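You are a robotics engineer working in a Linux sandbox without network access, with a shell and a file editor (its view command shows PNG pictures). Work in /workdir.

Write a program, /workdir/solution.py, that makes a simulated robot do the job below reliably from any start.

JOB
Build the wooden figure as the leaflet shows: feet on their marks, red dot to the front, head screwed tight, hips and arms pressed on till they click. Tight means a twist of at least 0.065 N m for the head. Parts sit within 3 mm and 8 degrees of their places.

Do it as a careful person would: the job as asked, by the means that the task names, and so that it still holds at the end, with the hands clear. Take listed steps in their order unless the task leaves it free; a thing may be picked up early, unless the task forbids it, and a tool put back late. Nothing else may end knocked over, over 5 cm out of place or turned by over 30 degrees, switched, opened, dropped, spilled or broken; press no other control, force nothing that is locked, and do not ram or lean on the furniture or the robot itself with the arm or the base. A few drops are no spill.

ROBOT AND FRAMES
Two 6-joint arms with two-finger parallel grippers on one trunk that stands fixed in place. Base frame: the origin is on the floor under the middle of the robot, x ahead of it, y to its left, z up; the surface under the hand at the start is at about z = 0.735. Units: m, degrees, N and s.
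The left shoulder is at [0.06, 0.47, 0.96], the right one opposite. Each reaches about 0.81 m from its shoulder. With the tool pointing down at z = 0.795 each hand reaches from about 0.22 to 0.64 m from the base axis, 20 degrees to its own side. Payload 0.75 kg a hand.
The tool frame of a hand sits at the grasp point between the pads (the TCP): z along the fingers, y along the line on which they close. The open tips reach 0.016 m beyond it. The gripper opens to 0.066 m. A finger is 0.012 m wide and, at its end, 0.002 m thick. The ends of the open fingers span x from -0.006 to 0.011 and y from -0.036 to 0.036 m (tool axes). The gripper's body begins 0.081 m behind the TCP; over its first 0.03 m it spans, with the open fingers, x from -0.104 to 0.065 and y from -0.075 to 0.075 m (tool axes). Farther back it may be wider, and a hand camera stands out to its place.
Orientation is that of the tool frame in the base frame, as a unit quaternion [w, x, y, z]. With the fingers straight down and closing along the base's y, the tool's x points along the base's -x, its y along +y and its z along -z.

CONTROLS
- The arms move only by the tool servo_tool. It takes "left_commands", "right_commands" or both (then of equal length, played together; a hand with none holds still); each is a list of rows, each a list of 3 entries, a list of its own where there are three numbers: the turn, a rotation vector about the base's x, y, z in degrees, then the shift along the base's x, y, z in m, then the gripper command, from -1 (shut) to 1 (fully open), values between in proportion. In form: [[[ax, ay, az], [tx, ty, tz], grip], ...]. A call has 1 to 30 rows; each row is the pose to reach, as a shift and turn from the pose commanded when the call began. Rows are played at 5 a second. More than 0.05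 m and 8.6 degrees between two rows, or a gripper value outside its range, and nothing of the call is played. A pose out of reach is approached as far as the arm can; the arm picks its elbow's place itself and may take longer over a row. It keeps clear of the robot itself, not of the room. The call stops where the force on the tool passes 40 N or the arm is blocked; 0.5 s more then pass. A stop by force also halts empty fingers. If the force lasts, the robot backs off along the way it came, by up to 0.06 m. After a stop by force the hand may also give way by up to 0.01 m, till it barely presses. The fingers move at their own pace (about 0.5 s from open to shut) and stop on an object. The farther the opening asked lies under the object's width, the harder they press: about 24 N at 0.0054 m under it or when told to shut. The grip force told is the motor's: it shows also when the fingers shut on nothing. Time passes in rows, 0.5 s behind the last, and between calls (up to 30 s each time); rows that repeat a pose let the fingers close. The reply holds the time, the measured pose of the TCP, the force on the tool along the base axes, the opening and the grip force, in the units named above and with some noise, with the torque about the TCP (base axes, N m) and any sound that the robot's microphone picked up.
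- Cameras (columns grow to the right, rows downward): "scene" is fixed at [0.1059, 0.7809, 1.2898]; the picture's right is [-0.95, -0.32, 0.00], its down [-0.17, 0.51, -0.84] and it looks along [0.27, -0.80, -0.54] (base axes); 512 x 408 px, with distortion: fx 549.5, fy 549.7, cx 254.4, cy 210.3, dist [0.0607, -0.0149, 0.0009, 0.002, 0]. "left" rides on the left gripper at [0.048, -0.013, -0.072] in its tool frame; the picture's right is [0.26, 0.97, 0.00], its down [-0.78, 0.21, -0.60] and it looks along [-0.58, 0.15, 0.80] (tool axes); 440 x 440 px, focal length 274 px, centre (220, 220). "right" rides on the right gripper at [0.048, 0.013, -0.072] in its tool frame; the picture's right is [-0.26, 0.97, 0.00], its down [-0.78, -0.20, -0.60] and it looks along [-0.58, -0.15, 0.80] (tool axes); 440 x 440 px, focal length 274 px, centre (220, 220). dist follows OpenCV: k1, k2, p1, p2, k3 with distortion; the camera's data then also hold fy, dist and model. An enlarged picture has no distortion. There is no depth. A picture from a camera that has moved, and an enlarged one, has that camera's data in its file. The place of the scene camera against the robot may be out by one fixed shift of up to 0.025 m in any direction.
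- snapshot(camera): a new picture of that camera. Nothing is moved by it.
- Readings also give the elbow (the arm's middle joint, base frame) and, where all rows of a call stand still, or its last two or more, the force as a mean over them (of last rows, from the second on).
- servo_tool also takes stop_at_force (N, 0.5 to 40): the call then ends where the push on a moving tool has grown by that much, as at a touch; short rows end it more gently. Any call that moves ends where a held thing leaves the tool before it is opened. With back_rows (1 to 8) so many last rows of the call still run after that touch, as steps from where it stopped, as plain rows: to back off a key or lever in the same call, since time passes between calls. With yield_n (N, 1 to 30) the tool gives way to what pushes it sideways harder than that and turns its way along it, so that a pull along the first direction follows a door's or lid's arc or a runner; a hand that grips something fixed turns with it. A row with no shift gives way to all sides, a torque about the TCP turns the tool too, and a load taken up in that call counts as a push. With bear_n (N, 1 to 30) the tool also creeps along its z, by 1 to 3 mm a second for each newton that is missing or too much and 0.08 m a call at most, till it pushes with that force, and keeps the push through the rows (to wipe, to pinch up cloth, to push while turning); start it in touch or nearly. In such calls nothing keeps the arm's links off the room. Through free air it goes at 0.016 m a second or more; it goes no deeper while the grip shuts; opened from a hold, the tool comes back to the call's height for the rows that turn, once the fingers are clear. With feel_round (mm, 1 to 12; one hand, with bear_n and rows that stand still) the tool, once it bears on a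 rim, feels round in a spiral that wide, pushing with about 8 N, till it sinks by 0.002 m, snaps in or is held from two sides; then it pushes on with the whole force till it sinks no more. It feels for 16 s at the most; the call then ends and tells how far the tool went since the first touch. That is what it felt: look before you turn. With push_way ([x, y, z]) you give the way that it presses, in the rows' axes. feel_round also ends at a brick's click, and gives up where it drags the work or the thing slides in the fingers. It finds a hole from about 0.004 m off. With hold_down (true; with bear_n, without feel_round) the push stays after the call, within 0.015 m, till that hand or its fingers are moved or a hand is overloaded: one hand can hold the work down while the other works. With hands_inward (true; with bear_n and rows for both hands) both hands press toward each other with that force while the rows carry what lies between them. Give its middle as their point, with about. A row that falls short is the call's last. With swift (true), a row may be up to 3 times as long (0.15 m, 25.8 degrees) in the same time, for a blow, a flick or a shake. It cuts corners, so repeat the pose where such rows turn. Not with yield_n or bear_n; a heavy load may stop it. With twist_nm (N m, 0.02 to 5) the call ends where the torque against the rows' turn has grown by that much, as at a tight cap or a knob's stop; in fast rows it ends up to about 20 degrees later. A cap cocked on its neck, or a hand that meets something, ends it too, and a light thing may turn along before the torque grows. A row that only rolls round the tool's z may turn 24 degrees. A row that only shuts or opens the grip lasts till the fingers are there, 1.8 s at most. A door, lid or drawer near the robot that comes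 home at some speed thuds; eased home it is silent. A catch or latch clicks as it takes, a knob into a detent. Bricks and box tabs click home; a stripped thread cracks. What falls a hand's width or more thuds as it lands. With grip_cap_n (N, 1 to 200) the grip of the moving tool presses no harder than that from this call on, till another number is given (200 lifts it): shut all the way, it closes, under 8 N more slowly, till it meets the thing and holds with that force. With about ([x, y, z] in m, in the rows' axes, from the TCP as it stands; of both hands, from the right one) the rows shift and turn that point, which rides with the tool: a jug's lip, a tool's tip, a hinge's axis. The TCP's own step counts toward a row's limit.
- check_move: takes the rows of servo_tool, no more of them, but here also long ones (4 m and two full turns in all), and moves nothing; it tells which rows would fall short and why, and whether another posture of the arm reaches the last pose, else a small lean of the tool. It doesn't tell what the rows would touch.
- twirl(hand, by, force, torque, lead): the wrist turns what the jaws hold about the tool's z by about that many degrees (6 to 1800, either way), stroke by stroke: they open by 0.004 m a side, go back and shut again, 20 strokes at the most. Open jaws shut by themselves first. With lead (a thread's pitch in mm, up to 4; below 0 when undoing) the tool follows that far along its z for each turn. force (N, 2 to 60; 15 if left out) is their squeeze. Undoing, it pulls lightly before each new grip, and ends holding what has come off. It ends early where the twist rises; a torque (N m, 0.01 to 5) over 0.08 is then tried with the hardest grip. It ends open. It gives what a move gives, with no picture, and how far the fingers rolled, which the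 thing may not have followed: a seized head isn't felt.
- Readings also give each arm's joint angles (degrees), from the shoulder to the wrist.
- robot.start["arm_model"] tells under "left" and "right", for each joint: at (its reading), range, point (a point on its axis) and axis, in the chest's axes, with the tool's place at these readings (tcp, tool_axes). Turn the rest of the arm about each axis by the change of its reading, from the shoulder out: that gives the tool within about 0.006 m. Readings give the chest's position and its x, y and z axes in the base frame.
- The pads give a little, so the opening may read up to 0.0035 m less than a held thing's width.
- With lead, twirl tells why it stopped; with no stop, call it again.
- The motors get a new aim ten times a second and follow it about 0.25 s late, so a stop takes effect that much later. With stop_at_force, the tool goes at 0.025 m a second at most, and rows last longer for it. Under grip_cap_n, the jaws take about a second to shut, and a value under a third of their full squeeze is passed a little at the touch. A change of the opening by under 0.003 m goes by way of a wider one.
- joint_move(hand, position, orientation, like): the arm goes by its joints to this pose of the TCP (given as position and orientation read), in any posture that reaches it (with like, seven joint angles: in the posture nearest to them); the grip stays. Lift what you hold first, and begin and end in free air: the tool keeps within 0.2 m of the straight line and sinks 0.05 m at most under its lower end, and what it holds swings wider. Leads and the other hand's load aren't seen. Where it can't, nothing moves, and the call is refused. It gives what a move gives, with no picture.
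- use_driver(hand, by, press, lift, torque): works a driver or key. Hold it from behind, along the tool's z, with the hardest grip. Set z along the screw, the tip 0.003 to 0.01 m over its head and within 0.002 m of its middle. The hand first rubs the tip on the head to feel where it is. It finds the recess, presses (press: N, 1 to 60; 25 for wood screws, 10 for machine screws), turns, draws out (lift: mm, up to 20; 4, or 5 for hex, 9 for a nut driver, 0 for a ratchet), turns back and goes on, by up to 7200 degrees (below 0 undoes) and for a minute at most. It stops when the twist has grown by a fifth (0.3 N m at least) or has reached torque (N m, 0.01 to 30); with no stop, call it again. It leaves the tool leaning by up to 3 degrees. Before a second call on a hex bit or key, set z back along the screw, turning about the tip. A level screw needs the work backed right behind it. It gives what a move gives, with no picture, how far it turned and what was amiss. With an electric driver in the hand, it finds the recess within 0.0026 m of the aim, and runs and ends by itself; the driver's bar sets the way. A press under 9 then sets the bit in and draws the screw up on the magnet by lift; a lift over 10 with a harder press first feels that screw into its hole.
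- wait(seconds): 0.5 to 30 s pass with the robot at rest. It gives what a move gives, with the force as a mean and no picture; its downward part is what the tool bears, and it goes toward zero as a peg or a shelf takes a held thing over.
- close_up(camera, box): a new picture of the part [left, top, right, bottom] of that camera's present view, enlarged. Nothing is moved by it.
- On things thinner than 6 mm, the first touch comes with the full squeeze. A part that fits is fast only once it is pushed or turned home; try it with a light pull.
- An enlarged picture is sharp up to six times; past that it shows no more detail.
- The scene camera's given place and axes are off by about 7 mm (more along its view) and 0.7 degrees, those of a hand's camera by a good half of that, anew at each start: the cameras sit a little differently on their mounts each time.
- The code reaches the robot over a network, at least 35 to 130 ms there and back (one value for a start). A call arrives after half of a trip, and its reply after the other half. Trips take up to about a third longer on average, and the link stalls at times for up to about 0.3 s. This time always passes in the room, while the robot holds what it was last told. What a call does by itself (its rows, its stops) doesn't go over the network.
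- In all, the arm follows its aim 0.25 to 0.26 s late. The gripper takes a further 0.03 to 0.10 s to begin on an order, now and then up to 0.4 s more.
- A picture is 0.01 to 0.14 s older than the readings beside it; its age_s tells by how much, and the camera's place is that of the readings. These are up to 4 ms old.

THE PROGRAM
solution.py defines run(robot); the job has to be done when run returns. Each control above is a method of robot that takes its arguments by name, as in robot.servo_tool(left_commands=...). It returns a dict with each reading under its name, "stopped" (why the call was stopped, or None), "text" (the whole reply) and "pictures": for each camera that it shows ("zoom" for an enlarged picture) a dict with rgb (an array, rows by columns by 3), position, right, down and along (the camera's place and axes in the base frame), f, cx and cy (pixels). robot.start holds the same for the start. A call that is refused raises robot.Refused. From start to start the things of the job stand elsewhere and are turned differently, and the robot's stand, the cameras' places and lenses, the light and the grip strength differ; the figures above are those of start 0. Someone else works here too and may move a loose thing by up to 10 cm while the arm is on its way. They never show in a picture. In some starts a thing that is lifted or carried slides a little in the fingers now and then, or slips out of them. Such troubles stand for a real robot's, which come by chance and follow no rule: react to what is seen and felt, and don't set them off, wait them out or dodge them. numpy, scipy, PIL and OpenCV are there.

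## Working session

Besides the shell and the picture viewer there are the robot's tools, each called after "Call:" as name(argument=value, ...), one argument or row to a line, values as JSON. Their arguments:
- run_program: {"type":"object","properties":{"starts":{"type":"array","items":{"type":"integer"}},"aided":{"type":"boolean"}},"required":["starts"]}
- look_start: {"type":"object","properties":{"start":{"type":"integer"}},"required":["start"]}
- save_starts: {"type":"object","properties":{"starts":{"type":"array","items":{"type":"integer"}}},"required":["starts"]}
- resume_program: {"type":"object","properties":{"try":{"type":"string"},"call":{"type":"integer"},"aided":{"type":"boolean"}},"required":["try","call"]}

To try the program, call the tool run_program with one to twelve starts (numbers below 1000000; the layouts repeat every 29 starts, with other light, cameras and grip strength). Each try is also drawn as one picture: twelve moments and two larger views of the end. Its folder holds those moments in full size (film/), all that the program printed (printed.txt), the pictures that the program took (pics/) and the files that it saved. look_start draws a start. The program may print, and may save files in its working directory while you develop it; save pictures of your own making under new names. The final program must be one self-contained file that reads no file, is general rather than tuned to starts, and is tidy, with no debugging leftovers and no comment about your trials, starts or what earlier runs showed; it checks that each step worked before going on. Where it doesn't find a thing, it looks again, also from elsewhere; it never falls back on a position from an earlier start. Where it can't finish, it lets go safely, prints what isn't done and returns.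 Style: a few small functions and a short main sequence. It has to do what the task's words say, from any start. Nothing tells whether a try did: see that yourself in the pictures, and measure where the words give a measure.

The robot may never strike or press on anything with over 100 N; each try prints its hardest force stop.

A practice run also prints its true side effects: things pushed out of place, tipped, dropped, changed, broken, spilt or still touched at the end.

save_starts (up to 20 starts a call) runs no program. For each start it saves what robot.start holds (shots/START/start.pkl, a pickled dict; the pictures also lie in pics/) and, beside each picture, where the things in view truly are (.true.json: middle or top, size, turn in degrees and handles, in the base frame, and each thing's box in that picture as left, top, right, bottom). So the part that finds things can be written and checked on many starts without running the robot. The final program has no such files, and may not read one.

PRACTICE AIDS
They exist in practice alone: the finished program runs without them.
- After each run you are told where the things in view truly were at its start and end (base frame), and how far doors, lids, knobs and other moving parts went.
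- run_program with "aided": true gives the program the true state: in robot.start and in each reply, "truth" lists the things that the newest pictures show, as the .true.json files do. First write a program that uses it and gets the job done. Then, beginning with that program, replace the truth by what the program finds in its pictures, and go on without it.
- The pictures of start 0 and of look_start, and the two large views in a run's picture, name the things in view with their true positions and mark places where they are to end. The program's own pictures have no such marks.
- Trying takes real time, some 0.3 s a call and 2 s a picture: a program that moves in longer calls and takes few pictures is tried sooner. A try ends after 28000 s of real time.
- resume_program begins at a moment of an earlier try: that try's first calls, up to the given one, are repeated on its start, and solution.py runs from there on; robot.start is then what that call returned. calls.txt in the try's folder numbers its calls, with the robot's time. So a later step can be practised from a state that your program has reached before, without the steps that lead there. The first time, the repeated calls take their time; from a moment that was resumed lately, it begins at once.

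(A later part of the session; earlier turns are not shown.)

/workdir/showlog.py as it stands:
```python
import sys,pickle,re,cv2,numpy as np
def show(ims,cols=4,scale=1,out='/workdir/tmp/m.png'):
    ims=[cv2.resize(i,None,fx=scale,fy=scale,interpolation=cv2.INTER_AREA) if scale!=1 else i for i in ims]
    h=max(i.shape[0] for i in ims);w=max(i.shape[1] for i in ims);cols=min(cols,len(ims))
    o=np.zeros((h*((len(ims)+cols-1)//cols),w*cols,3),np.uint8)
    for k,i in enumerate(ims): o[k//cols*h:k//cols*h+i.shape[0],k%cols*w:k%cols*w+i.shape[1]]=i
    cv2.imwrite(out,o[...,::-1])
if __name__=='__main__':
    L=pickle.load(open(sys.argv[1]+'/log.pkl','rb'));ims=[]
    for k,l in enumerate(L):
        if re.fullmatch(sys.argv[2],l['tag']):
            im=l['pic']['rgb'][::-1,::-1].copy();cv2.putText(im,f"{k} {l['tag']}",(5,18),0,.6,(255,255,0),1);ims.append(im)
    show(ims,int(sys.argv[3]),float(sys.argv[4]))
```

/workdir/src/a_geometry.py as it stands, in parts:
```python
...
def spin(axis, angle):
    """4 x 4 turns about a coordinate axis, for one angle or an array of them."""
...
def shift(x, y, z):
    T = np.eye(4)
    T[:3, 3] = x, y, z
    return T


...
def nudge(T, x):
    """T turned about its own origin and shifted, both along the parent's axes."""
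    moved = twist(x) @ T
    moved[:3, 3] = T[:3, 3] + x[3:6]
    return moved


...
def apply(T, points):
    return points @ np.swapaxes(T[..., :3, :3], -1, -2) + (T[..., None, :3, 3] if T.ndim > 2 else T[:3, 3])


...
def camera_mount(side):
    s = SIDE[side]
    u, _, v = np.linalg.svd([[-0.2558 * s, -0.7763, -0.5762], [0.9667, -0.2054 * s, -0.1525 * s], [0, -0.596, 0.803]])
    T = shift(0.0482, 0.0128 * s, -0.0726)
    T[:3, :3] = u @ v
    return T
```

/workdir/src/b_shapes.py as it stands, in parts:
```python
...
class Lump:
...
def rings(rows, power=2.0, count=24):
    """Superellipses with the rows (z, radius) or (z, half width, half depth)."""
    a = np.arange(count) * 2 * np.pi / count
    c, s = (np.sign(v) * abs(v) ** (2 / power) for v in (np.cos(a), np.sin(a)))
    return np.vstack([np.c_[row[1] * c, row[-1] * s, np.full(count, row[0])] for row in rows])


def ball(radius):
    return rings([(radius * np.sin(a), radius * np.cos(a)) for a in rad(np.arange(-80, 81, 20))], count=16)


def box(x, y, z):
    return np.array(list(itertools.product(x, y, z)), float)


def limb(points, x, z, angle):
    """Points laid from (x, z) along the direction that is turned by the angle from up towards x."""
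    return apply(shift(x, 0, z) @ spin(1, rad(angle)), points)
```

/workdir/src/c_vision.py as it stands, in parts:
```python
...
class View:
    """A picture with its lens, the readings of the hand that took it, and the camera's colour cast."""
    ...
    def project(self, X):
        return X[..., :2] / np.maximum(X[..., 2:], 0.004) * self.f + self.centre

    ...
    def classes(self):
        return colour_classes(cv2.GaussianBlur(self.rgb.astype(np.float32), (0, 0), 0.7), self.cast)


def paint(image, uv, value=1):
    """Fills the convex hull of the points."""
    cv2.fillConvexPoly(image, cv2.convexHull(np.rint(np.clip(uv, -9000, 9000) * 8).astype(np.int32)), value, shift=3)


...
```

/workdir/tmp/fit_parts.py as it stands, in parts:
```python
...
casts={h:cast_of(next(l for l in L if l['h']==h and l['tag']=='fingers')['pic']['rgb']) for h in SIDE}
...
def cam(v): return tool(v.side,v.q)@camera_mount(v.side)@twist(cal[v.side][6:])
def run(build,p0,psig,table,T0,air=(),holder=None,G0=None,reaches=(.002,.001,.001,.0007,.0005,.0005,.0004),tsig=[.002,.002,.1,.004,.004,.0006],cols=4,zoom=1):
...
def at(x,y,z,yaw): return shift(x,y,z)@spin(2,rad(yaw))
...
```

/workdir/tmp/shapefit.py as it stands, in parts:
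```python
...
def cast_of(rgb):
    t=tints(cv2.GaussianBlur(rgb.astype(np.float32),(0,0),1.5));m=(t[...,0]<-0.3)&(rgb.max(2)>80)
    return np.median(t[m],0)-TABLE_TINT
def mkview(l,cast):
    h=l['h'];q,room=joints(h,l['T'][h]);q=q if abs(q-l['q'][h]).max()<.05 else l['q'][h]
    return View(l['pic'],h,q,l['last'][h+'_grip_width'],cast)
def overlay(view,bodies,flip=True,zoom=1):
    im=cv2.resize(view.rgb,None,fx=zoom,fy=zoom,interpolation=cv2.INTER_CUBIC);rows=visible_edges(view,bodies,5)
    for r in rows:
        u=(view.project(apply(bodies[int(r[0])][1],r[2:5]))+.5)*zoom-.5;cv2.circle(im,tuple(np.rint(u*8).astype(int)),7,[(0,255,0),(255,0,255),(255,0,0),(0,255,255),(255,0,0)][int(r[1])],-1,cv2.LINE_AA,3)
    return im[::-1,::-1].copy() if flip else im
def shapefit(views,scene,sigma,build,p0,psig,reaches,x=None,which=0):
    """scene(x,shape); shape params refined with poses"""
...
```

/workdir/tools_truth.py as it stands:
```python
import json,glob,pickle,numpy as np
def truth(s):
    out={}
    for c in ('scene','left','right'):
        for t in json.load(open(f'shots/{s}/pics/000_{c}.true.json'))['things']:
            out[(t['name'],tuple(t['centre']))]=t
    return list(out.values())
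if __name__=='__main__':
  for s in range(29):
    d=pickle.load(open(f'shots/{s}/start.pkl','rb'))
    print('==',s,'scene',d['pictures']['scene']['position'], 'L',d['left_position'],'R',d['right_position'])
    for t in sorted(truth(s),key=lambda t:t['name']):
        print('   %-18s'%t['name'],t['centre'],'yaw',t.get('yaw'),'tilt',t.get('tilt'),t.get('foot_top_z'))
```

View /workdir/tmp/m.png

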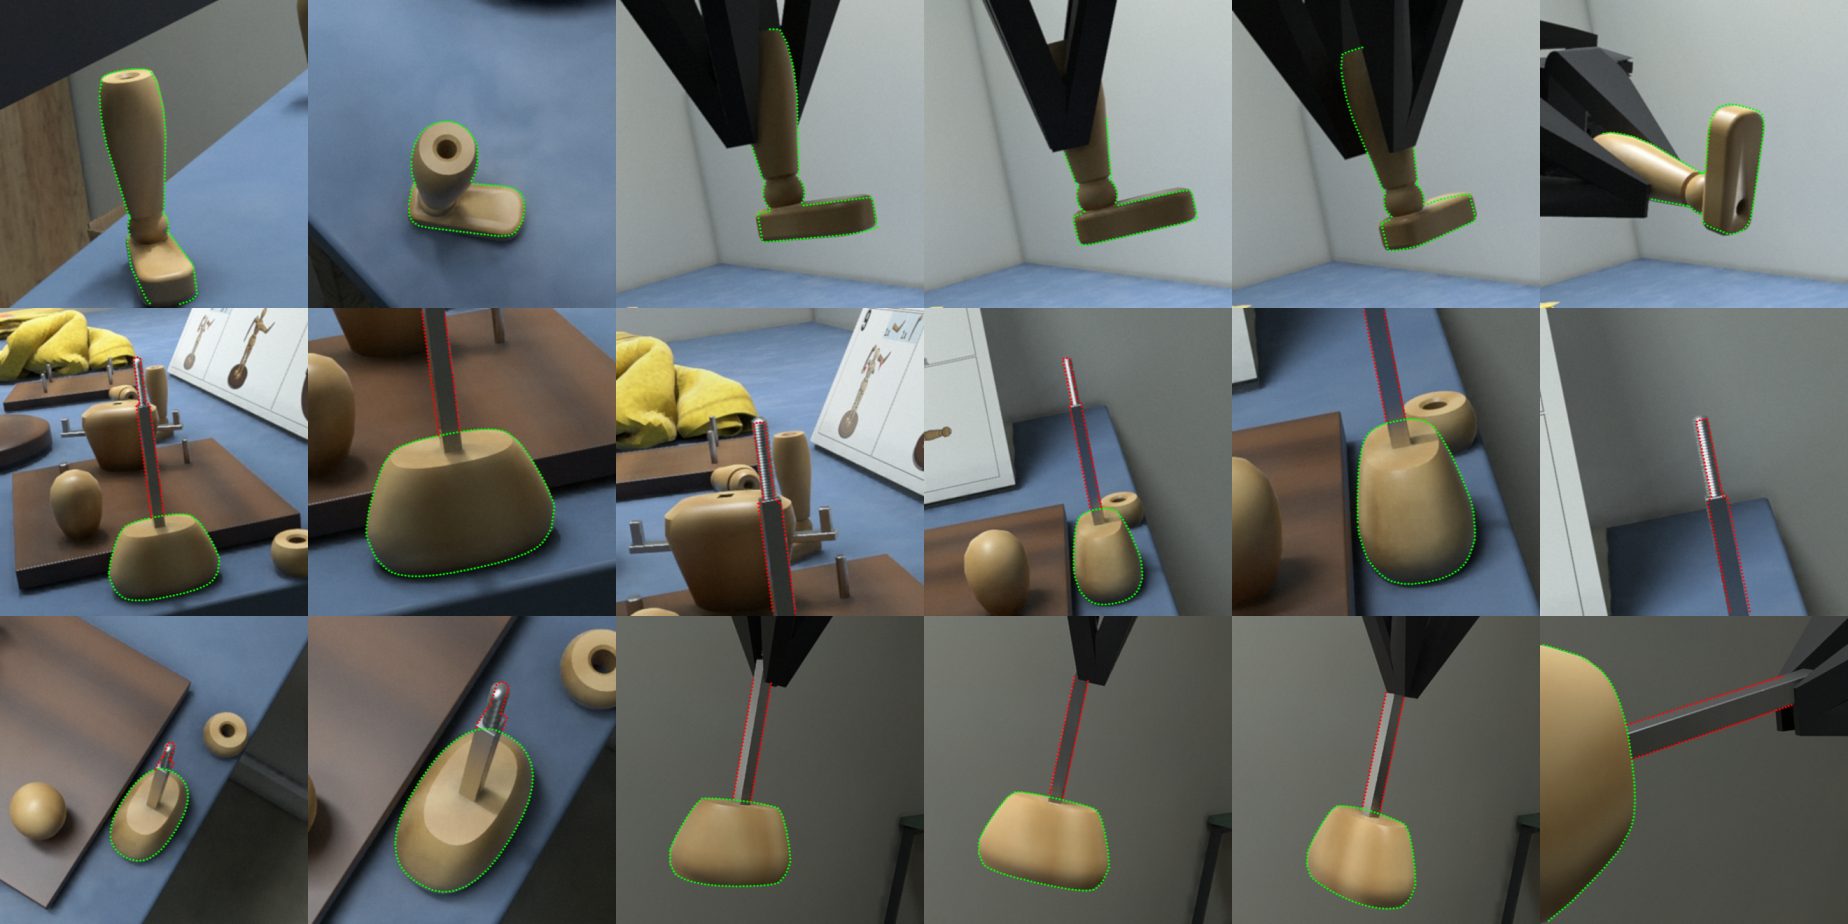

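```bash
cd /workdir; cat > tmp/f4.py <<'E'
exec(open('/workdir/tmp/fit_parts.py').read())
ims=[]
def chest(p):
    z=[0,10,20,28,34,39,42]
    o=[Lump(rings(list(zip(z,p[:7],p[7:14])),p[14],32))]
    for s in(1,-1):
        o+=[Lump(box((s*20,s*p[15]),(-p[16],p[16]),(p[17],p[18])),'metal'),Lump(box((s*p[19]-p[20],s*p[19]+p[20]),(-p[20],p[20]),(p[18],p[21])),'metal')]
    return o
T=at(.463,-.043,.747,157+180)
i,p=run(chest,[16,19,22,24,24.5,22,17, 10,12,13.5,14.5,14,12,8, 2.4,39.5,3,24,26.5,36,2,35.5],[1.5]*14+[.3]+[.7]*7,[24,26,28,30,33],T,[],'right',np.eye(4),reaches=(.003,.002,.002,.001,.001,.0007,.0005,.0005,.0004));ims+=i
def seg(a,b,prof,depth=1):
    d=np.array(b)-a;n=norm(d);ang=deg(np.arctan2(d[0],d[1]))
    return Lump(limb(rings([(t*n,r,r*depth) for t,r in prof],count=16),a[0],a[1],ang))
def arm(p):
    sh,el,wr,tip=p[0:2],p[2:4],p[4:6],p[6:8]
    return [Lump(ball(p[8])),seg(sh,el,zip([0,.12,.3,.6,.88],p[9:14])),Lump(ball(p[14])+[el[0],0,el[1]]),seg(el,wr,zip([.1,.3,.55,.93],p[15:19])),Lump(ball(p[19])+[wr[0],0,wr[1]]),seg(wr,tip,zip([.1,.3,.5,.75,1],p[20:25]),p[25])]
rest=[8.6,6.5,7,7,6.4,5.6,5.4,5.6,6,5.5,4,3.8,3,4.3,4.8,4,2.2,1.]
for name,views,c,yaw,p0,mid in (('hang',[8,10,12],(.325,.236),-158,[10.5,-6,20.7,-42,26,-75,27,-96.5],(11.9,-43.6)),('wave',[46,48,50],(.333,-.082),-96,[-7.5,.8,-44.7,3,-64.3,30.5,-75.5,49.5],(-34.9,20.4))):
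  best=None
  for y in (0,180):
    for sg in (1,-1):
      T=at(c[0],c[1],.7425,yaw+y)@spin(0,rad(90*sg))@shift(-mid[0]/1e3,0,-mid[1]/1e3)
      v=mkview(M[views[2]],casts[M[views[2]]['h']]);im=np.zeros((440,440),np.uint8)
      for l in arm(np.array(p0+rest)): paint(im,v.project(apply(inv(cam(v))@T,l.points)))
      sc=(v.classes()['wood']*im).sum()
      if best is None or sc>best[0]: best=(sc,T,y,sg)
  print(name,best[2:])
  i,p=run(arm,p0+rest,[1.5]*8+[.6]*17+[.3],views,best[1],[],'right',np.eye(4),tsig=[.03,.03,.05,.004,.004,.002],reaches=(.003,.002,.002,.001,.001,.0007,.0005,.0005,.0004));ims+=i
show(ims,4,1)
E
python3 tmp/f4.py
```

```text
pts 1128 trusted 930 median 0.38 <1px 0.73
x [0.001 0.001 0.005 0.001 0.    0.    0.    0.    0.    0.    0.    0.   ] 
p [15.92, 18.9, 21.61, 23.69, 23.95, 22.44, 18.05, 10.22, 11.22, 13.39, 14.02, 15.31, 12.17, 10.7, 2.51, 39.58, 2.62, 24.48, 23.92, 36.04, 1.82, 34.3]
hang (180, 1)
pts 522 trusted 486 median 0.44 <1px 0.71
x [-0.044  0.033 -0.013  0.    -0.001  0.001  0.     0.     0.     0.     0.     0.   ] 
p [9.3, -5.35, 20.89, -41.81, 25.79, -74.76, 27.0, -96.13, 8.96, 6.47, 6.9, 6.98, 6.08, 5.29, 5.33, 5.24, 6.03, 5.31, 4.06, 3.8, 2.92, 4.26, 4.52, 3.8, 1.98, 1.22]
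wave (180, 1)
pts 496 trusted 426 median 0.27 <1px 0.77
x [ 0.059 -0.017  0.009 -0.     0.     0.002  0.     0.     0.     0.     0.     0.   ] 
p [-8.0, 0.74, -44.09, 3.56, -64.51, 30.69, -75.08, 48.82, 8.84, 6.44, 6.89, 6.87, 6.03, 5.39, 5.42, 5.53, 6.02, 5.39, 3.99, 3.88, 2.94, 4.12, 4.61, 4.15, 2.02, 1.25]
```

View /workdir/tmp/m.png

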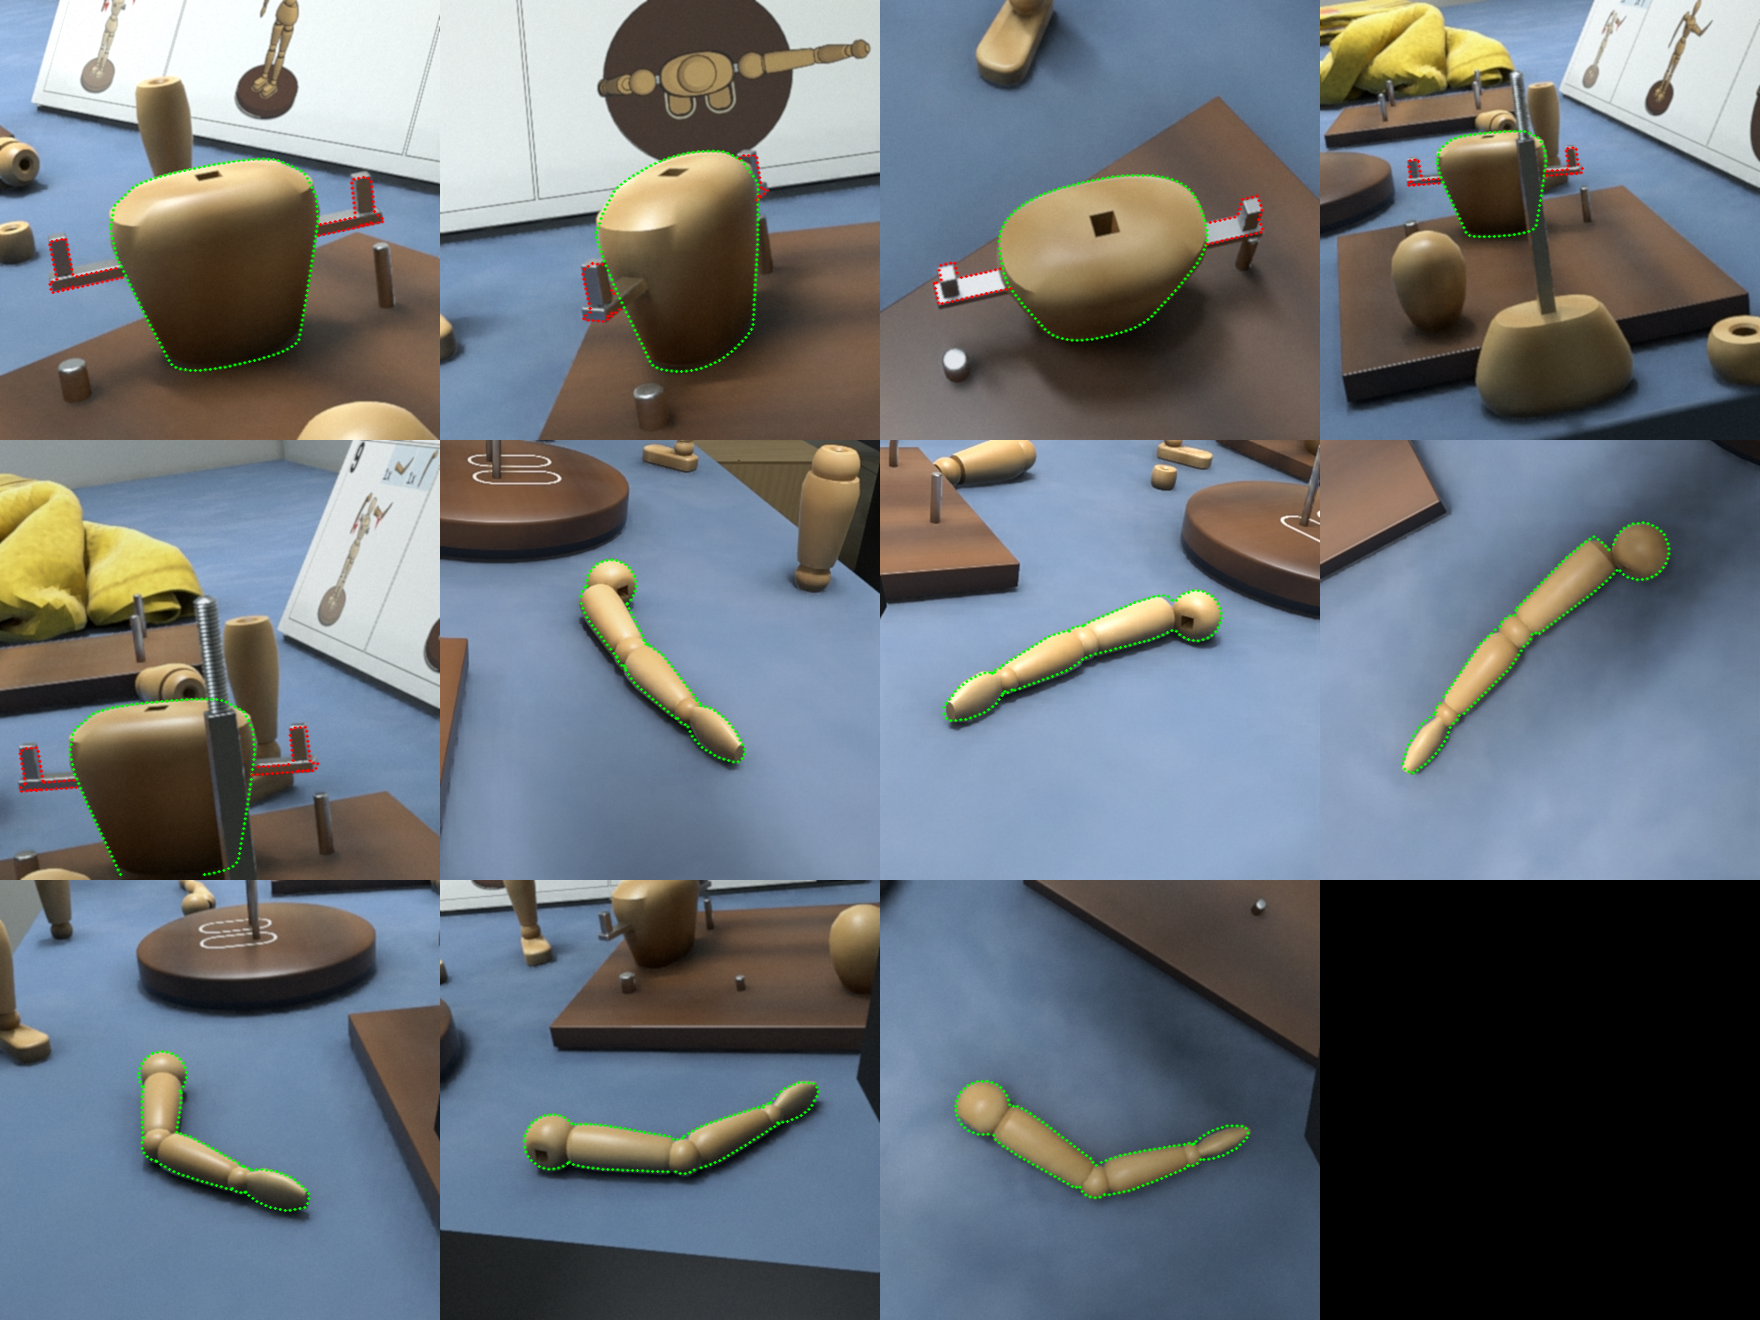

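```bash
cd /workdir; cat >> src/b_shapes.py <<'E'


def turned(*rows):
    return Lump(rings(rows))


def arm_shape(*joints_xz):
    """An arm about the middle of its shoulder ball, from the (x, z) of its top, elbow, wrist and tip."""
    profiles = [[(0, 6.5), (0.12, 6.9), (0.3, 6.9), (0.6, 6.1), (0.88, 5.3)],
                [(0.1, 5.4), (0.3, 6.0), (0.55, 5.4), (0.93, 4.0)],
                [(0.1, 2.9, 3.6), (0.3, 4.2, 5.2), (0.5, 4.6, 5.6), (0.75, 4.0, 4.9), (1, 2.0, 2.5)]]
    lumps = [Lump(ball(8.8))]
    for (a, b), profile in zip(itertools.pairwise(np.array(joints_xz)), profiles):
        rows = [(row[0] * norm(b - a), *row[1:]) for row in profile]
        lumps.append(Lump(limb(rings(rows, count=16), *a, deg(np.arctan2(*(b - a))))))
    return lumps + [Lump(ball(r) + [x, 0, z]) for (x, z), r in zip(joints_xz[1:3], (5.4, 3.8))]


def foot_mark(x):
    a = np.arange(32) * np.pi / 16 + np.pi / 32
    return Lump(np.c_[x + 9.1 * np.cos(a), 8.55 * np.sin(a) + np.where(a < np.pi, 19.2, -1.0), 0 * a], "mark")


def finger_shape(s, traced=True):
    tip = np.array([(-4.8, 0, 16), (5.4, 0, 16), (4.9, 1.7, 16), (-5, 1, 16),
                    (-20.3, 4.3, -26), (14.6, 4.8, -26), (12.7, 21.1, -26), (-20.8, 19.5, -26)])
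    root = np.vstack([tip[4:], box((-33, 30), (3, 30), (-60, -45))])
    return [Lump(tip * [1, s, 1], "black", traced), Lump(root * [1, s, 1], "black", False)]


FINGERS = [finger_shape(1), finger_shape(-1)]
GRIPPER_BODY = [Lump(box((-30, 30), (-78, 78), (-125, -77)), "black", False),
                Lump(box((-104, -30), (-25, 25), (-135, -93)), "black", False)]
HAND_CAMERA = [Lump(box((38, 66), (-28, 28), (-95, -68)), "black", False)]
SHAPES = {
    "base": [Lump(rings([(-15, 62), (-6.3, 62), (-3.2, 61.2), (-0.9, 58.9), (0, 55.7)], count=64), "brown"),
             foot_mark(13), foot_mark(-13)]
            + [Lump(rings([(0, 1.8), (119.5, 1.8), (123.5, 0.8)], count=12) + [x, 0, 0], "metal") for x in (13, -13)],
    "shin": [turned((16, 4.9), (22, 5.7), (30, 7.0), (38, 8.2), (44, 8.55), (48, 8.4), (52, 8.0), (56, 6.8)),
             Lump(ball(5.7) + [0, 0, 12.2]),
             Lump(np.vstack([rings([(0, r), (7.5, r)], 2.6, 16) + [0, y, 0] for y, r in ((-1.7, 6.3), (19.4, 6.8))]))],
    "thigh": [turned((9, 7.1), (20, 8.6), (30, 9.8), (36, 10.5), (40, 10.7), (45, 9.8)),
              turned((0, 5.1), (2, 6.4), (4, 7), (6, 7), (8, 6.3), (9.5, 5)),
              turned((45, 7.5), (47, 8.35), (49, 8.75), (51, 8.75), (53, 8.25), (56, 6.35))],
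    "hips": [Lump(rings([(0, 22.3, 13.4), (3, 24.1, 14.8), (8, 25.1, 15.3), (14, 23.6, 14.2), (20, 21.2, 12.8),
                         (28, 16.3, 10)], 2.45, 32)),
             Lump(box((-2.45, 2.45), (-2.45, 2.45), (28, 83)), "metal"),
             Lump(rings([(83, 1.7), (102.3, 1.7), (103, 1.1)], count=12), "metal")],
    "waist": [turned((0, 9.9), (2, 11), (4.5, 11.8), (7, 12.05), (9.5, 11.8), (12, 11), (14, 9.9))],
    "chest": [Lump(rings([(0, 15.9, 10.1), (10, 18.9, 11.7), (20, 21.6, 13.3), (28, 23.6, 14.4), (34, 24, 14.7),
                          (39, 22.3, 12.7), (42, 18, 10.3)], 2.5, 32))]
             + [Lump(box((20 * s, 39.6 * s), (-2.6, 2.6), (23.6, 25.4)), "metal") for s in (1, -1)]
             + [Lump(box((34 * s, 38 * s), (-1.9, 1.9), (25.4, 35)), "metal") for s in (1, -1)],
    "neck": [turned((0, 6.1), (2, 6.75), (5.5, 7), (9, 6.75), (11, 6.1))],
    "head": [turned((0, 6.7), (3, 8.7), (7, 10.5), (12, 11.95), (17, 12.8), (21, 12.9), (25, 12.1), (28, 10.8),
                    (31, 8.5), (33, 5.2), (34, 1.8))],
    "hanging arm": arm_shape((9.3, -5.4), (20.9, -41.8), (25.8, -74.8), (27, -96.1)),
    "waving arm": arm_shape((-8, 0.7), (-44.1, 3.6), (-64.5, 30.7), (-75.1, 48.8)),
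}
E
python3 - <<'E'
import pickle,sys
print(sys.version)
d=pickle.load(open('shots/3/start.pkl','rb'))
print({k:v for k,v in d.items() if k not in('pictures','arm_model','text')})
p=d['pictures']['left'];print({k:v for k,v in p.items() if k!='rgb'})
L=pickle.load(open('runs/009_start1/log.pkl','rb'));print(L[10]['last']['text'])
E
cat tmp/kinfit.py; sed -n 1,200p tmp/fake.py; head -c 1500 runs/009_start1/calls.txt
```

```text
3.13.15 (main, Aug  5 2026, 12:25:43) [GCC 15.3.0]
{'stopped': None, 'time_s': 0.0, 'left_position': [0.4129, 0.2997, 1.068], 'left_orientation': [-0.006, 0.001, 1.0, 0.003], 'left_contact_force': [0.0, 0.1, 0.7], 'left_moment': [-0.03, -0.05, 0.0], 'left_grip_width': 0.066, 'left_gripper_force': 0.1, 'left_joint angles': [25.7, 6.9, 0.0, 79.8, 0.1, 94.0, 25.6], 'left_elbow': [0.1459, 0.4289, 1.2509], 'right_position': [0.334, -0.1137, 1.0162], 'right_orientation': [-0.004, -0.003, 1.0, -0.005], 'right_contact_force': [0.4, 0.1, 0.4], 'right_moment': [-0.01, 0.03, -0.02], 'right_grip_width': 0.066, 'right_gripper_force': 0.0, 'right_joint angles': [52.4, 18.7, 0.0, 73.1, 0.1, 89.1, 52.0], 'right_elbow': [0.1531, -0.3489, 1.225], 'chest position': [0.0002, 0.0001, 0.9601], 'chest axes': [[1.0, 0.0, 0.0], [0.0, 1.0, 0.0], [0.0, 0.0, 1.0]]}
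{'position': array([0.3652, 0.2865, 1.1413]), 'right': array([-0.2525,  0.9676,  0.0082]), 'down': array([0.7843, 0.1997, 0.5874]), 'along': array([ 0.5667,  0.1547, -0.8093]), 'f': 273.9, 'cx': 220.0, 'cy': 220.0, 'age_s': 0.026}
time_s: 80.0
left_position: [0.2242, 0.3176, 0.8287]
left_orientation: [0.21, 0.397, 0.882, -0.14]
left_contact_force: [1.7, 0.0, 1.2]
left_moment: [-0.14, 0.09, -0.12]
left_grip_width: 0.066
left_gripper_force: 0.1
left_joint angles: [32.0, -13.7, 0.0, 164.7, 80.0, 12.4, -93.2]
left_elbow: [0.0491, 0.4771, 1.266]
left hand out of reach, approached as far as the arm can: row 1 (row 1: the arm would meet the robot's body; short by 0.004 m and 1.0 degrees)
right_position: [0.2958, -0.3753, 1.0048]
right_orientation: [0.179, -0.224, 0.955, 0.075]
right_contact_force: [-0.5, 1.0, -0.2]
right_moment: [-0.03, 0.01, 0.05]
right_grip_width: 0.066
right_gripper_force: 0.1
right_joint angles: [16.1, -33.0, 0.0, 133.5, 8.6, 58.8, -13.5]
right_elbow: [-0.049, -0.501, 1.244]
left joints allow a turn about the tool's z of: [0.0, -60.0]
chest position: [-0.0002, 0.0, 0.96]
chest axes: [[1.0, 0.0, 0.0], [0.0, 1.0, 0.0], [0.0, 0.0, 1.0]]
import sys; sys.path.insert(0,'/workdir')
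from dev0 import *
from scipy.optimize import least_squares
out=pickle.load(open('tmp/cp.pkl','rb'))
def D(x): return pose(rot(x[:3]),x[3:])
def torques(h,a):
    R=rz(a[0])@ry(a[1]);e=shoulder(h)+R@[0.0595,0,0.3];R2=R@ry(a[2]);w=e+R2@[0,0,.3];T=fk(h,a);g=w+0.08*T[:3,2]
    ms=[((shoulder(h)+e)/2,0.8),((e+w)/2,0.75),(g,0.9)]
    ax=R[:,1];tq=lambda p,ax,ms:sum(np.cross(c-p,[0,0,-9.81*m])@ax for c,m in ms)
    return np.array([0,tq(shoulder(h),ax,ms),tq(e,ax,ms[1:]),tq(w,R2[:,2],ms[2:]),tq(w,(R2@rz(a[3]))[:,1],ms[2:]),0])
for run,o in out.items():
  for h in ('left','right'):
    s=[x for x in o if x['h']==h and x['e']<0.3]
    for name,mask in (('off+cam',[1]*6+[1]*6+[0]*4+[0]*6),('+base',[1]*12+[0]*4+[1]*6),('+flex+base',[1]*22)):
        sig=np.r_[[.04]*6,[.008]*3,[.004]*3,[.005]*2,[.02]*2,[.0001,.0001,.005,.0005,.0005,.002]]*np.array(mask)
        def res(z):
            x=z*sig;r=[]
            for l in s:
                a=ik(h,l['M']); a=l['q'] if a is None else a
                T=fk(h,a+x[:6]+torques(h,a)*np.r_[0,x[12:16],0])@inv(fk(h,a))@l['M']@cam_mount(h)@D(x[6:12])
                E=inv(T)@l['B']@D(x[16:])@inv(l['B'])@l['C'];P=np.array([0,0,.1])
                r.append(np.r_[np.degrees(rotvec(E[:3,:3])),(E[:3,:3]@P+E[:3,3]-P)*1000])
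            return np.array(r)
        r=least_squares(lambda z:np.r_[(res(z)/[.15,.15,.15,.5,.5,.5]).ravel(),z],np.zeros(22));x=r.x*sig
        print(run[5:],h[0],len(s),name.ljust(10),'rms',np.round(np.sqrt((res(r.x)**2).mean(0)),2),*(('off',np.round(np.degrees(x[:6]),1),'cam',np.round(np.degrees(x[6:9]),1),np.round(x[9:12]*1e3,1),'flex',np.round(np.degrees(x[12:16]),2),'bz',np.round(x[21]*1e3,1)) if name[1]=='f' and name[0]=='+' else ()))
import sys; sys.path.insert(0,'/workdir')
from dev0 import *
from tools_truth import truth
class Fake:
    def __init__(s,n):
        s.start=pickle.load(open(f'/workdir/shots/{n}/start.pkl','rb'));s.start['truth']=truth(n);s.l=dict(s.start);s.t=0
    def servo_tool(s,**k):
        for h in SIDE:
            if h+'_commands' in k:
                w,d,g=k[h+'_commands'][-1];s.t+=len(k[h+'_commands'])*.2+.5
                s.l[h+'_position']=list(np.array(s.l[h+'_position'])+d)
                s.l[h+'_orientation']=list(np.roll((Rotation.from_rotvec(np.radians(w))*Rotation.from_quat(np.roll(s.l[h+'_orientation'],-1))).as_quat(),1))
        return dict(s.l)
    def snapshot(s,**k): s.t+=1;return s.l
    wait=snapshot
    close_up=snapshot
if __name__=='__main__':
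    import solution; f=Fake(int(sys.argv[1]));Bot.save=lambda s:0;solution.run(f);print(f.t)
1 6.6 s servo_tool
2 12.4 s servo_tool
3 18.1 s servo_tool
4 18.9 s servo_tool
5 24.3 s servo_tool
6 24.4 s close_up
7 24.6 s close_up
8 27.6 s servo_tool
9 28.4 s servo_tool
10 29.2 s servo_tool
11 29.4 s close_up
12 29.5 s close_up
13 30.9 s servo_tool
14 31.7 s servo_tool
15 32.5 s servo_tool
16 32.6 s close_up
17 32.8 s close_up
18 38.0 s servo_tool
19 38.9 s servo_tool
20 39.7 s servo_tool
21 39.8 s close_up
22 40.0 s close_up
23 45.5 s servo_tool
24 52.1 s servo_tool
25 54.0 s servo_tool
26 54.8 s servo_tool
27 60.7 s servo_tool
28 62.7 s servo_tool
29 62.9 s close_up
30 63.0 s snapshot
31 64.4 s servo_tool
32 71.1 s servo_tool
33 72.7 s servo_tool
34 79.1 s servo_tool
35 80.0 s servo_tool
36 80.1 s close_up
37 80.2 s snapshot
38 81.7 s servo_tool
39 88.2 s servo_tool
40 89.2 s servo_tool
41 89.3 s close_up
42 89.5 s snapshot
43 90.3 s servo_tool
44 96.9 s servo_tool
45 99.5 s servo_tool
46 102.8 s servo_tool
47 102.9 s close_up
48 103.0 s snapshot
49 104.0 s servo_tool
50 109.9 s servo_tool
51 112.9 s servo_tool
52 113.0 s close_up
53 113.2 s snapshot
54 119.8 s servo_tool
55 120.8 s servo_tool
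56 121.7 s servo_tool
57 128.3 s servo_tool
58 129.1 s servo_tool
59 131.1 s servo_tool
60 131.2 s close_up
61 131.4 s snapshot
62 132.8 s servo_tool
63 139.5 s servo_tool
64 144.3 s servo_tool
65 148.9 s servo_tool
66 149.0 s close_up
67 149.2 s snapshot
68 150.4 s servo_tool
69 157.2 s servo_tool
70 161.0 s servo_tool
71 161.8 s servo_tool
72 162.0 s close_up
73 162.1 s snapsh
```

```bash
cd /workdir; python3 tmp/kinfit.py 2>&1 | grep -E 'flex|off\+cam' | cut -c1-230; cat runs/006_start0/solution.py | head -50; grep -rh "body\|allow a turn" runs/*/printed.txt | cut -c1-200 | sort | uniq | head -8
```

```text
005_start1 l 12 off+cam    rms [0.49 0.09 0.13 0.44 1.37 0.3 ]
005_start1 l 12 +flex+base rms [0.26 0.12 0.16 0.41 0.63 0.28] off [-0.  -0.4  0.6 -0.2 -0.8  3.6] cam [-0.4  0.3  0.4] [-2.1 -3.3  1.7] flex [ 0.   -0.05 -1.18 -0.61] bz 8.9
005_start1 r 9 off+cam    rms [0.55 0.2  0.12 0.38 1.7  0.46]
005_start1 r 9 +flex+base rms [0.29 0.19 0.09 0.42 0.62 0.42] off [ 1.   1.3 -0.6 -2.9  0.3 -1.6] cam [-0.8  0.3  0.1] [-0.7  2.2 -8.9] flex [-0.1  -0.05 -0.56 -1.58] bz 8.7
006_start0 l 7 off+cam    rms [0.56 0.16 0.23 0.87 1.43 0.69]
006_start0 l 7 +flex+base rms [0.31 0.11 0.14 0.71 0.68 0.29] off [-2.2 -0.3 -0.4  4.2 -1.   2.3] cam [0.1 0.2 0.3] [-0.5 -3.8 -1.8] flex [ 0.01  0.04 -0.55  0.11] bz 10.1
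006_start0 r 5 off+cam    rms [0.36 0.08 0.17 0.24 0.77 0.23]
006_start0 r 5 +flex+base rms [0.29 0.08 0.14 0.22 0.55 0.29] off [-0.4  1.  -0.1  0.4  1.1 -0.3] cam [-0.4  0.2  0.1] [ 2.3  1.6 -0.7] flex [-0.02 -0.2   0.13 -1.16] bz 3.3
006_start5 l 7 off+cam    rms [0.46 0.16 0.2  0.96 1.7  0.9 ]
006_start5 l 7 +flex+base rms [0.29 0.2  0.19 0.57 0.74 0.53] off [-2.   1.  -0.1  6.   0.4  0.7] cam [-0.2  0.5  0.4] [-2.   0.9  1.9] flex [-0.03 -0.23 -1.46  0.13] bz 8.2
006_start5 r 5 off+cam    rms [0.31 0.26 0.23 0.35 1.08 0.25]
006_start5 r 5 +flex+base rms [0.29 0.23 0.2  0.46 0.6  0.31] off [ 0.2  1.6 -1.1 -1.4  2.5  4.1] cam [-0.4  0.1  0.3] [-2.3 -0.4  5.2] flex [-0.05 -0.2   0.31 -0.63] bz 4.1
006_start7 l 7 off+cam    rms [0.52 0.15 0.28 0.7  1.15 0.66]
006_start7 l 7 +flex+base rms [0.27 0.1  0.08 0.5  0.6  0.31] off [-1.3 -0.5  0.   2.3 -1.8 -4.3] cam [ 0.1  0.1 -0.1] [ 1.1  0.8 -3.6] flex [ 0.    0.1  -0.37 -0.36] bz 8.0
006_start7 r 5 off+cam    rms [0.37 0.1  0.29 0.39 0.69 0.17]
006_start7 r 5 +flex+base rms [0.31 0.06 0.19 0.27 0.44 0.14] off [-0.3  0.5  0.4  0.6  0.2 -0.9] cam [-0.8  0.1  0.1] [-5.2 -1.6  1. ] flex [-0.02 -0.14 -0.63 -1.08] bz 5.7
006_start8 l 7 off+cam    rms [2.68 1.69 1.11 1.38 3.49 1.83]
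006_start8 l 7 +flex+base rms [1.39 1.28 0.77 1.71 4.34 1.55] off [-0.3 -1.4 -0.5 -1.3 -2.1 -3.1] cam [-0.3  0.7  0.4] [-2.9  7.6 -5.9] flex [  0.03   0.41  -1.32 -15.39] bz 27.4
006_start8 r 5 off+cam    rms [0.19 0.21 0.18 0.7  0.33 0.23]
006_start8 r 5 +flex+base rms [0.16 0.14 0.09 0.46 0.15 0.23] off [-0.4 -0.4  0.6  1.1 -0.5 -0.4] cam [-0.9  0.2  0. ] [ 3.6 -0.7 -1.1] flex [ 0.02 -0.04  0.3  -0.29] bz 5.2
import sys,os; sys.path.insert(0,'/workdir')
from dev0 import *
def run(robot):
    b=Bot(robot);t0=time.time()
    base=np.array(thing(robot.start['truth'],'figure base')['centre'])-[0,0,0.017]
    home={'left':pose(toolR(-20,0),[0.35,0.36,1.05]),'right':pose(toolR(20,0),[0.35,-0.33,1.05])}
    b.swing('right',home['right'])
    for h in ('left','right'):
        s=SIDE[h]
        for dist,az,lean,roll in ((0.3,50,-20,0),(0.28,50,0,0),(0.22,50,35,0),(0.22,20,30,0),(0.22,80,30,0),(0.3,50,0,60),(0.3,50,0,-60)):
            T=aim(h,base,dist,az*s,lean,roll)
            if ik(h,T) is None: continue
            b.swing(h,T);b.pic(h,box=[100,90,340,330])
        b.swing(h,home[h])
    b.save();print(t0,time.time()-t0)
chest axes: [[1.0, 0.0, 0.0], [0.0, 1.0, 0.0], [0.0, 0.0, 1.0]] ['stopped', 'text', 'time_s', 'left_position', 'left_orientation', 'left_contact_force', 'left_moment', 'left_grip_width', 'left_gripper
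left joints allow a turn about the tool's z of: [180.0, -170.0]
left joints allow a turn about the tool's z of: [210.0, -130.0]
```

```bash
cd /workdir; cat > tmp/f5.py <<'E'
exec(open('/workdir/tmp/shapefit.py').read())
import time
R={'left':[],'right':[]};ims=[];t0=time.time()
for s in range(29):
    d=pickle.load(open(f'shots/{s}/start.pkl','rb'))
    for h in SIDE:
        p=d['pictures'][h];v=View(p,h,None,d[h+'_grip_width'],cast_of(p['rgb']))
        T=shift(*d[h+'_position']);T[:3,:3]=Rotation.from_quat(np.roll(d[h+'_orientation'],-1)).as_matrix()
        C=shift(*p['position']);C[:3,:3]=np.array([p['right'],p['down'],p['along']]).T
        if s<3: print(h,gap(camera_mount(h),inv(T)@C)*([57.3]*3+[1000]*3),p['f'])
        def scene(x):
            M=inv(nudge(camera_mount(h),x));return [[(FINGERS[0],M@shift(0,v.opening/2,0)),(FINGERS[1],M@shift(0,-v.opening/2,0))]]
        r=fit([v],scene,[.008]*3+[.004]*3,[.008,.006,.005,.004,.003,.002,.001,.001,.0005])
        R[h].append(np.r_[r.x*([57.3]*3+[1000]*3),r.support[0].sum(0)])
        if s in(2,5,9,14): ims.append(overlay(v,scene(r.x)[0]))
for h in SIDE: A=np.array(R[h]);print(h,'mean',A.mean(0),'\nstd',A.std(0),A[:,6].min())
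print(np.sqrt(np.diag(inv(r.information)))*([57.3]*3+[1000]*3),time.time()-t0)
show(ims,4)
E
python3 tmp/f5.py
```

```text
left [ 0.022 -0.048  0.05  -0.609 -0.312  0.152] 273.9
right [ 0.11  -0.039  0.044 -0.126  0.072 -0.009] 273.9
left [-0.044 -0.015 -0.096  0.022  0.291  0.072] 273.9
right [ 0.01   0.103  0.035  0.129  0.219 -0.076] 273.9
left [-0.012 -0.162 -0.01  -0.125  0.128 -0.006] 273.9
right [ 0.068 -0.11   0.014  0.504  0.066 -0.248] 273.9
left mean [-0.028  0.106 -0.023 -2.97  -0.425  1.68  82.69  85.793] 
std [0.144 0.089 0.172 3.647 2.741 6.771 7.13  6.955] 56.0
right mean [-0.001  0.072  0.07  -4.954 -0.569  2.024 83.759 86.345] 
std [0.114 0.102 0.23  2.738 2.977 6.526 7.623 6.784] 56.0
[0.332 0.338 0.217 0.402 0.606 0.539] 2.1469643115997314
numpy/_core/fromnumeric.py:3860: RuntimeWarning: Mean of empty slice.
  return _methods._mean(a, axis=axis, dtype=dtype,
numpy/_core/_methods.py:136: RuntimeWarning: invalid value encountered in divide
  ret = um.true_divide(
```

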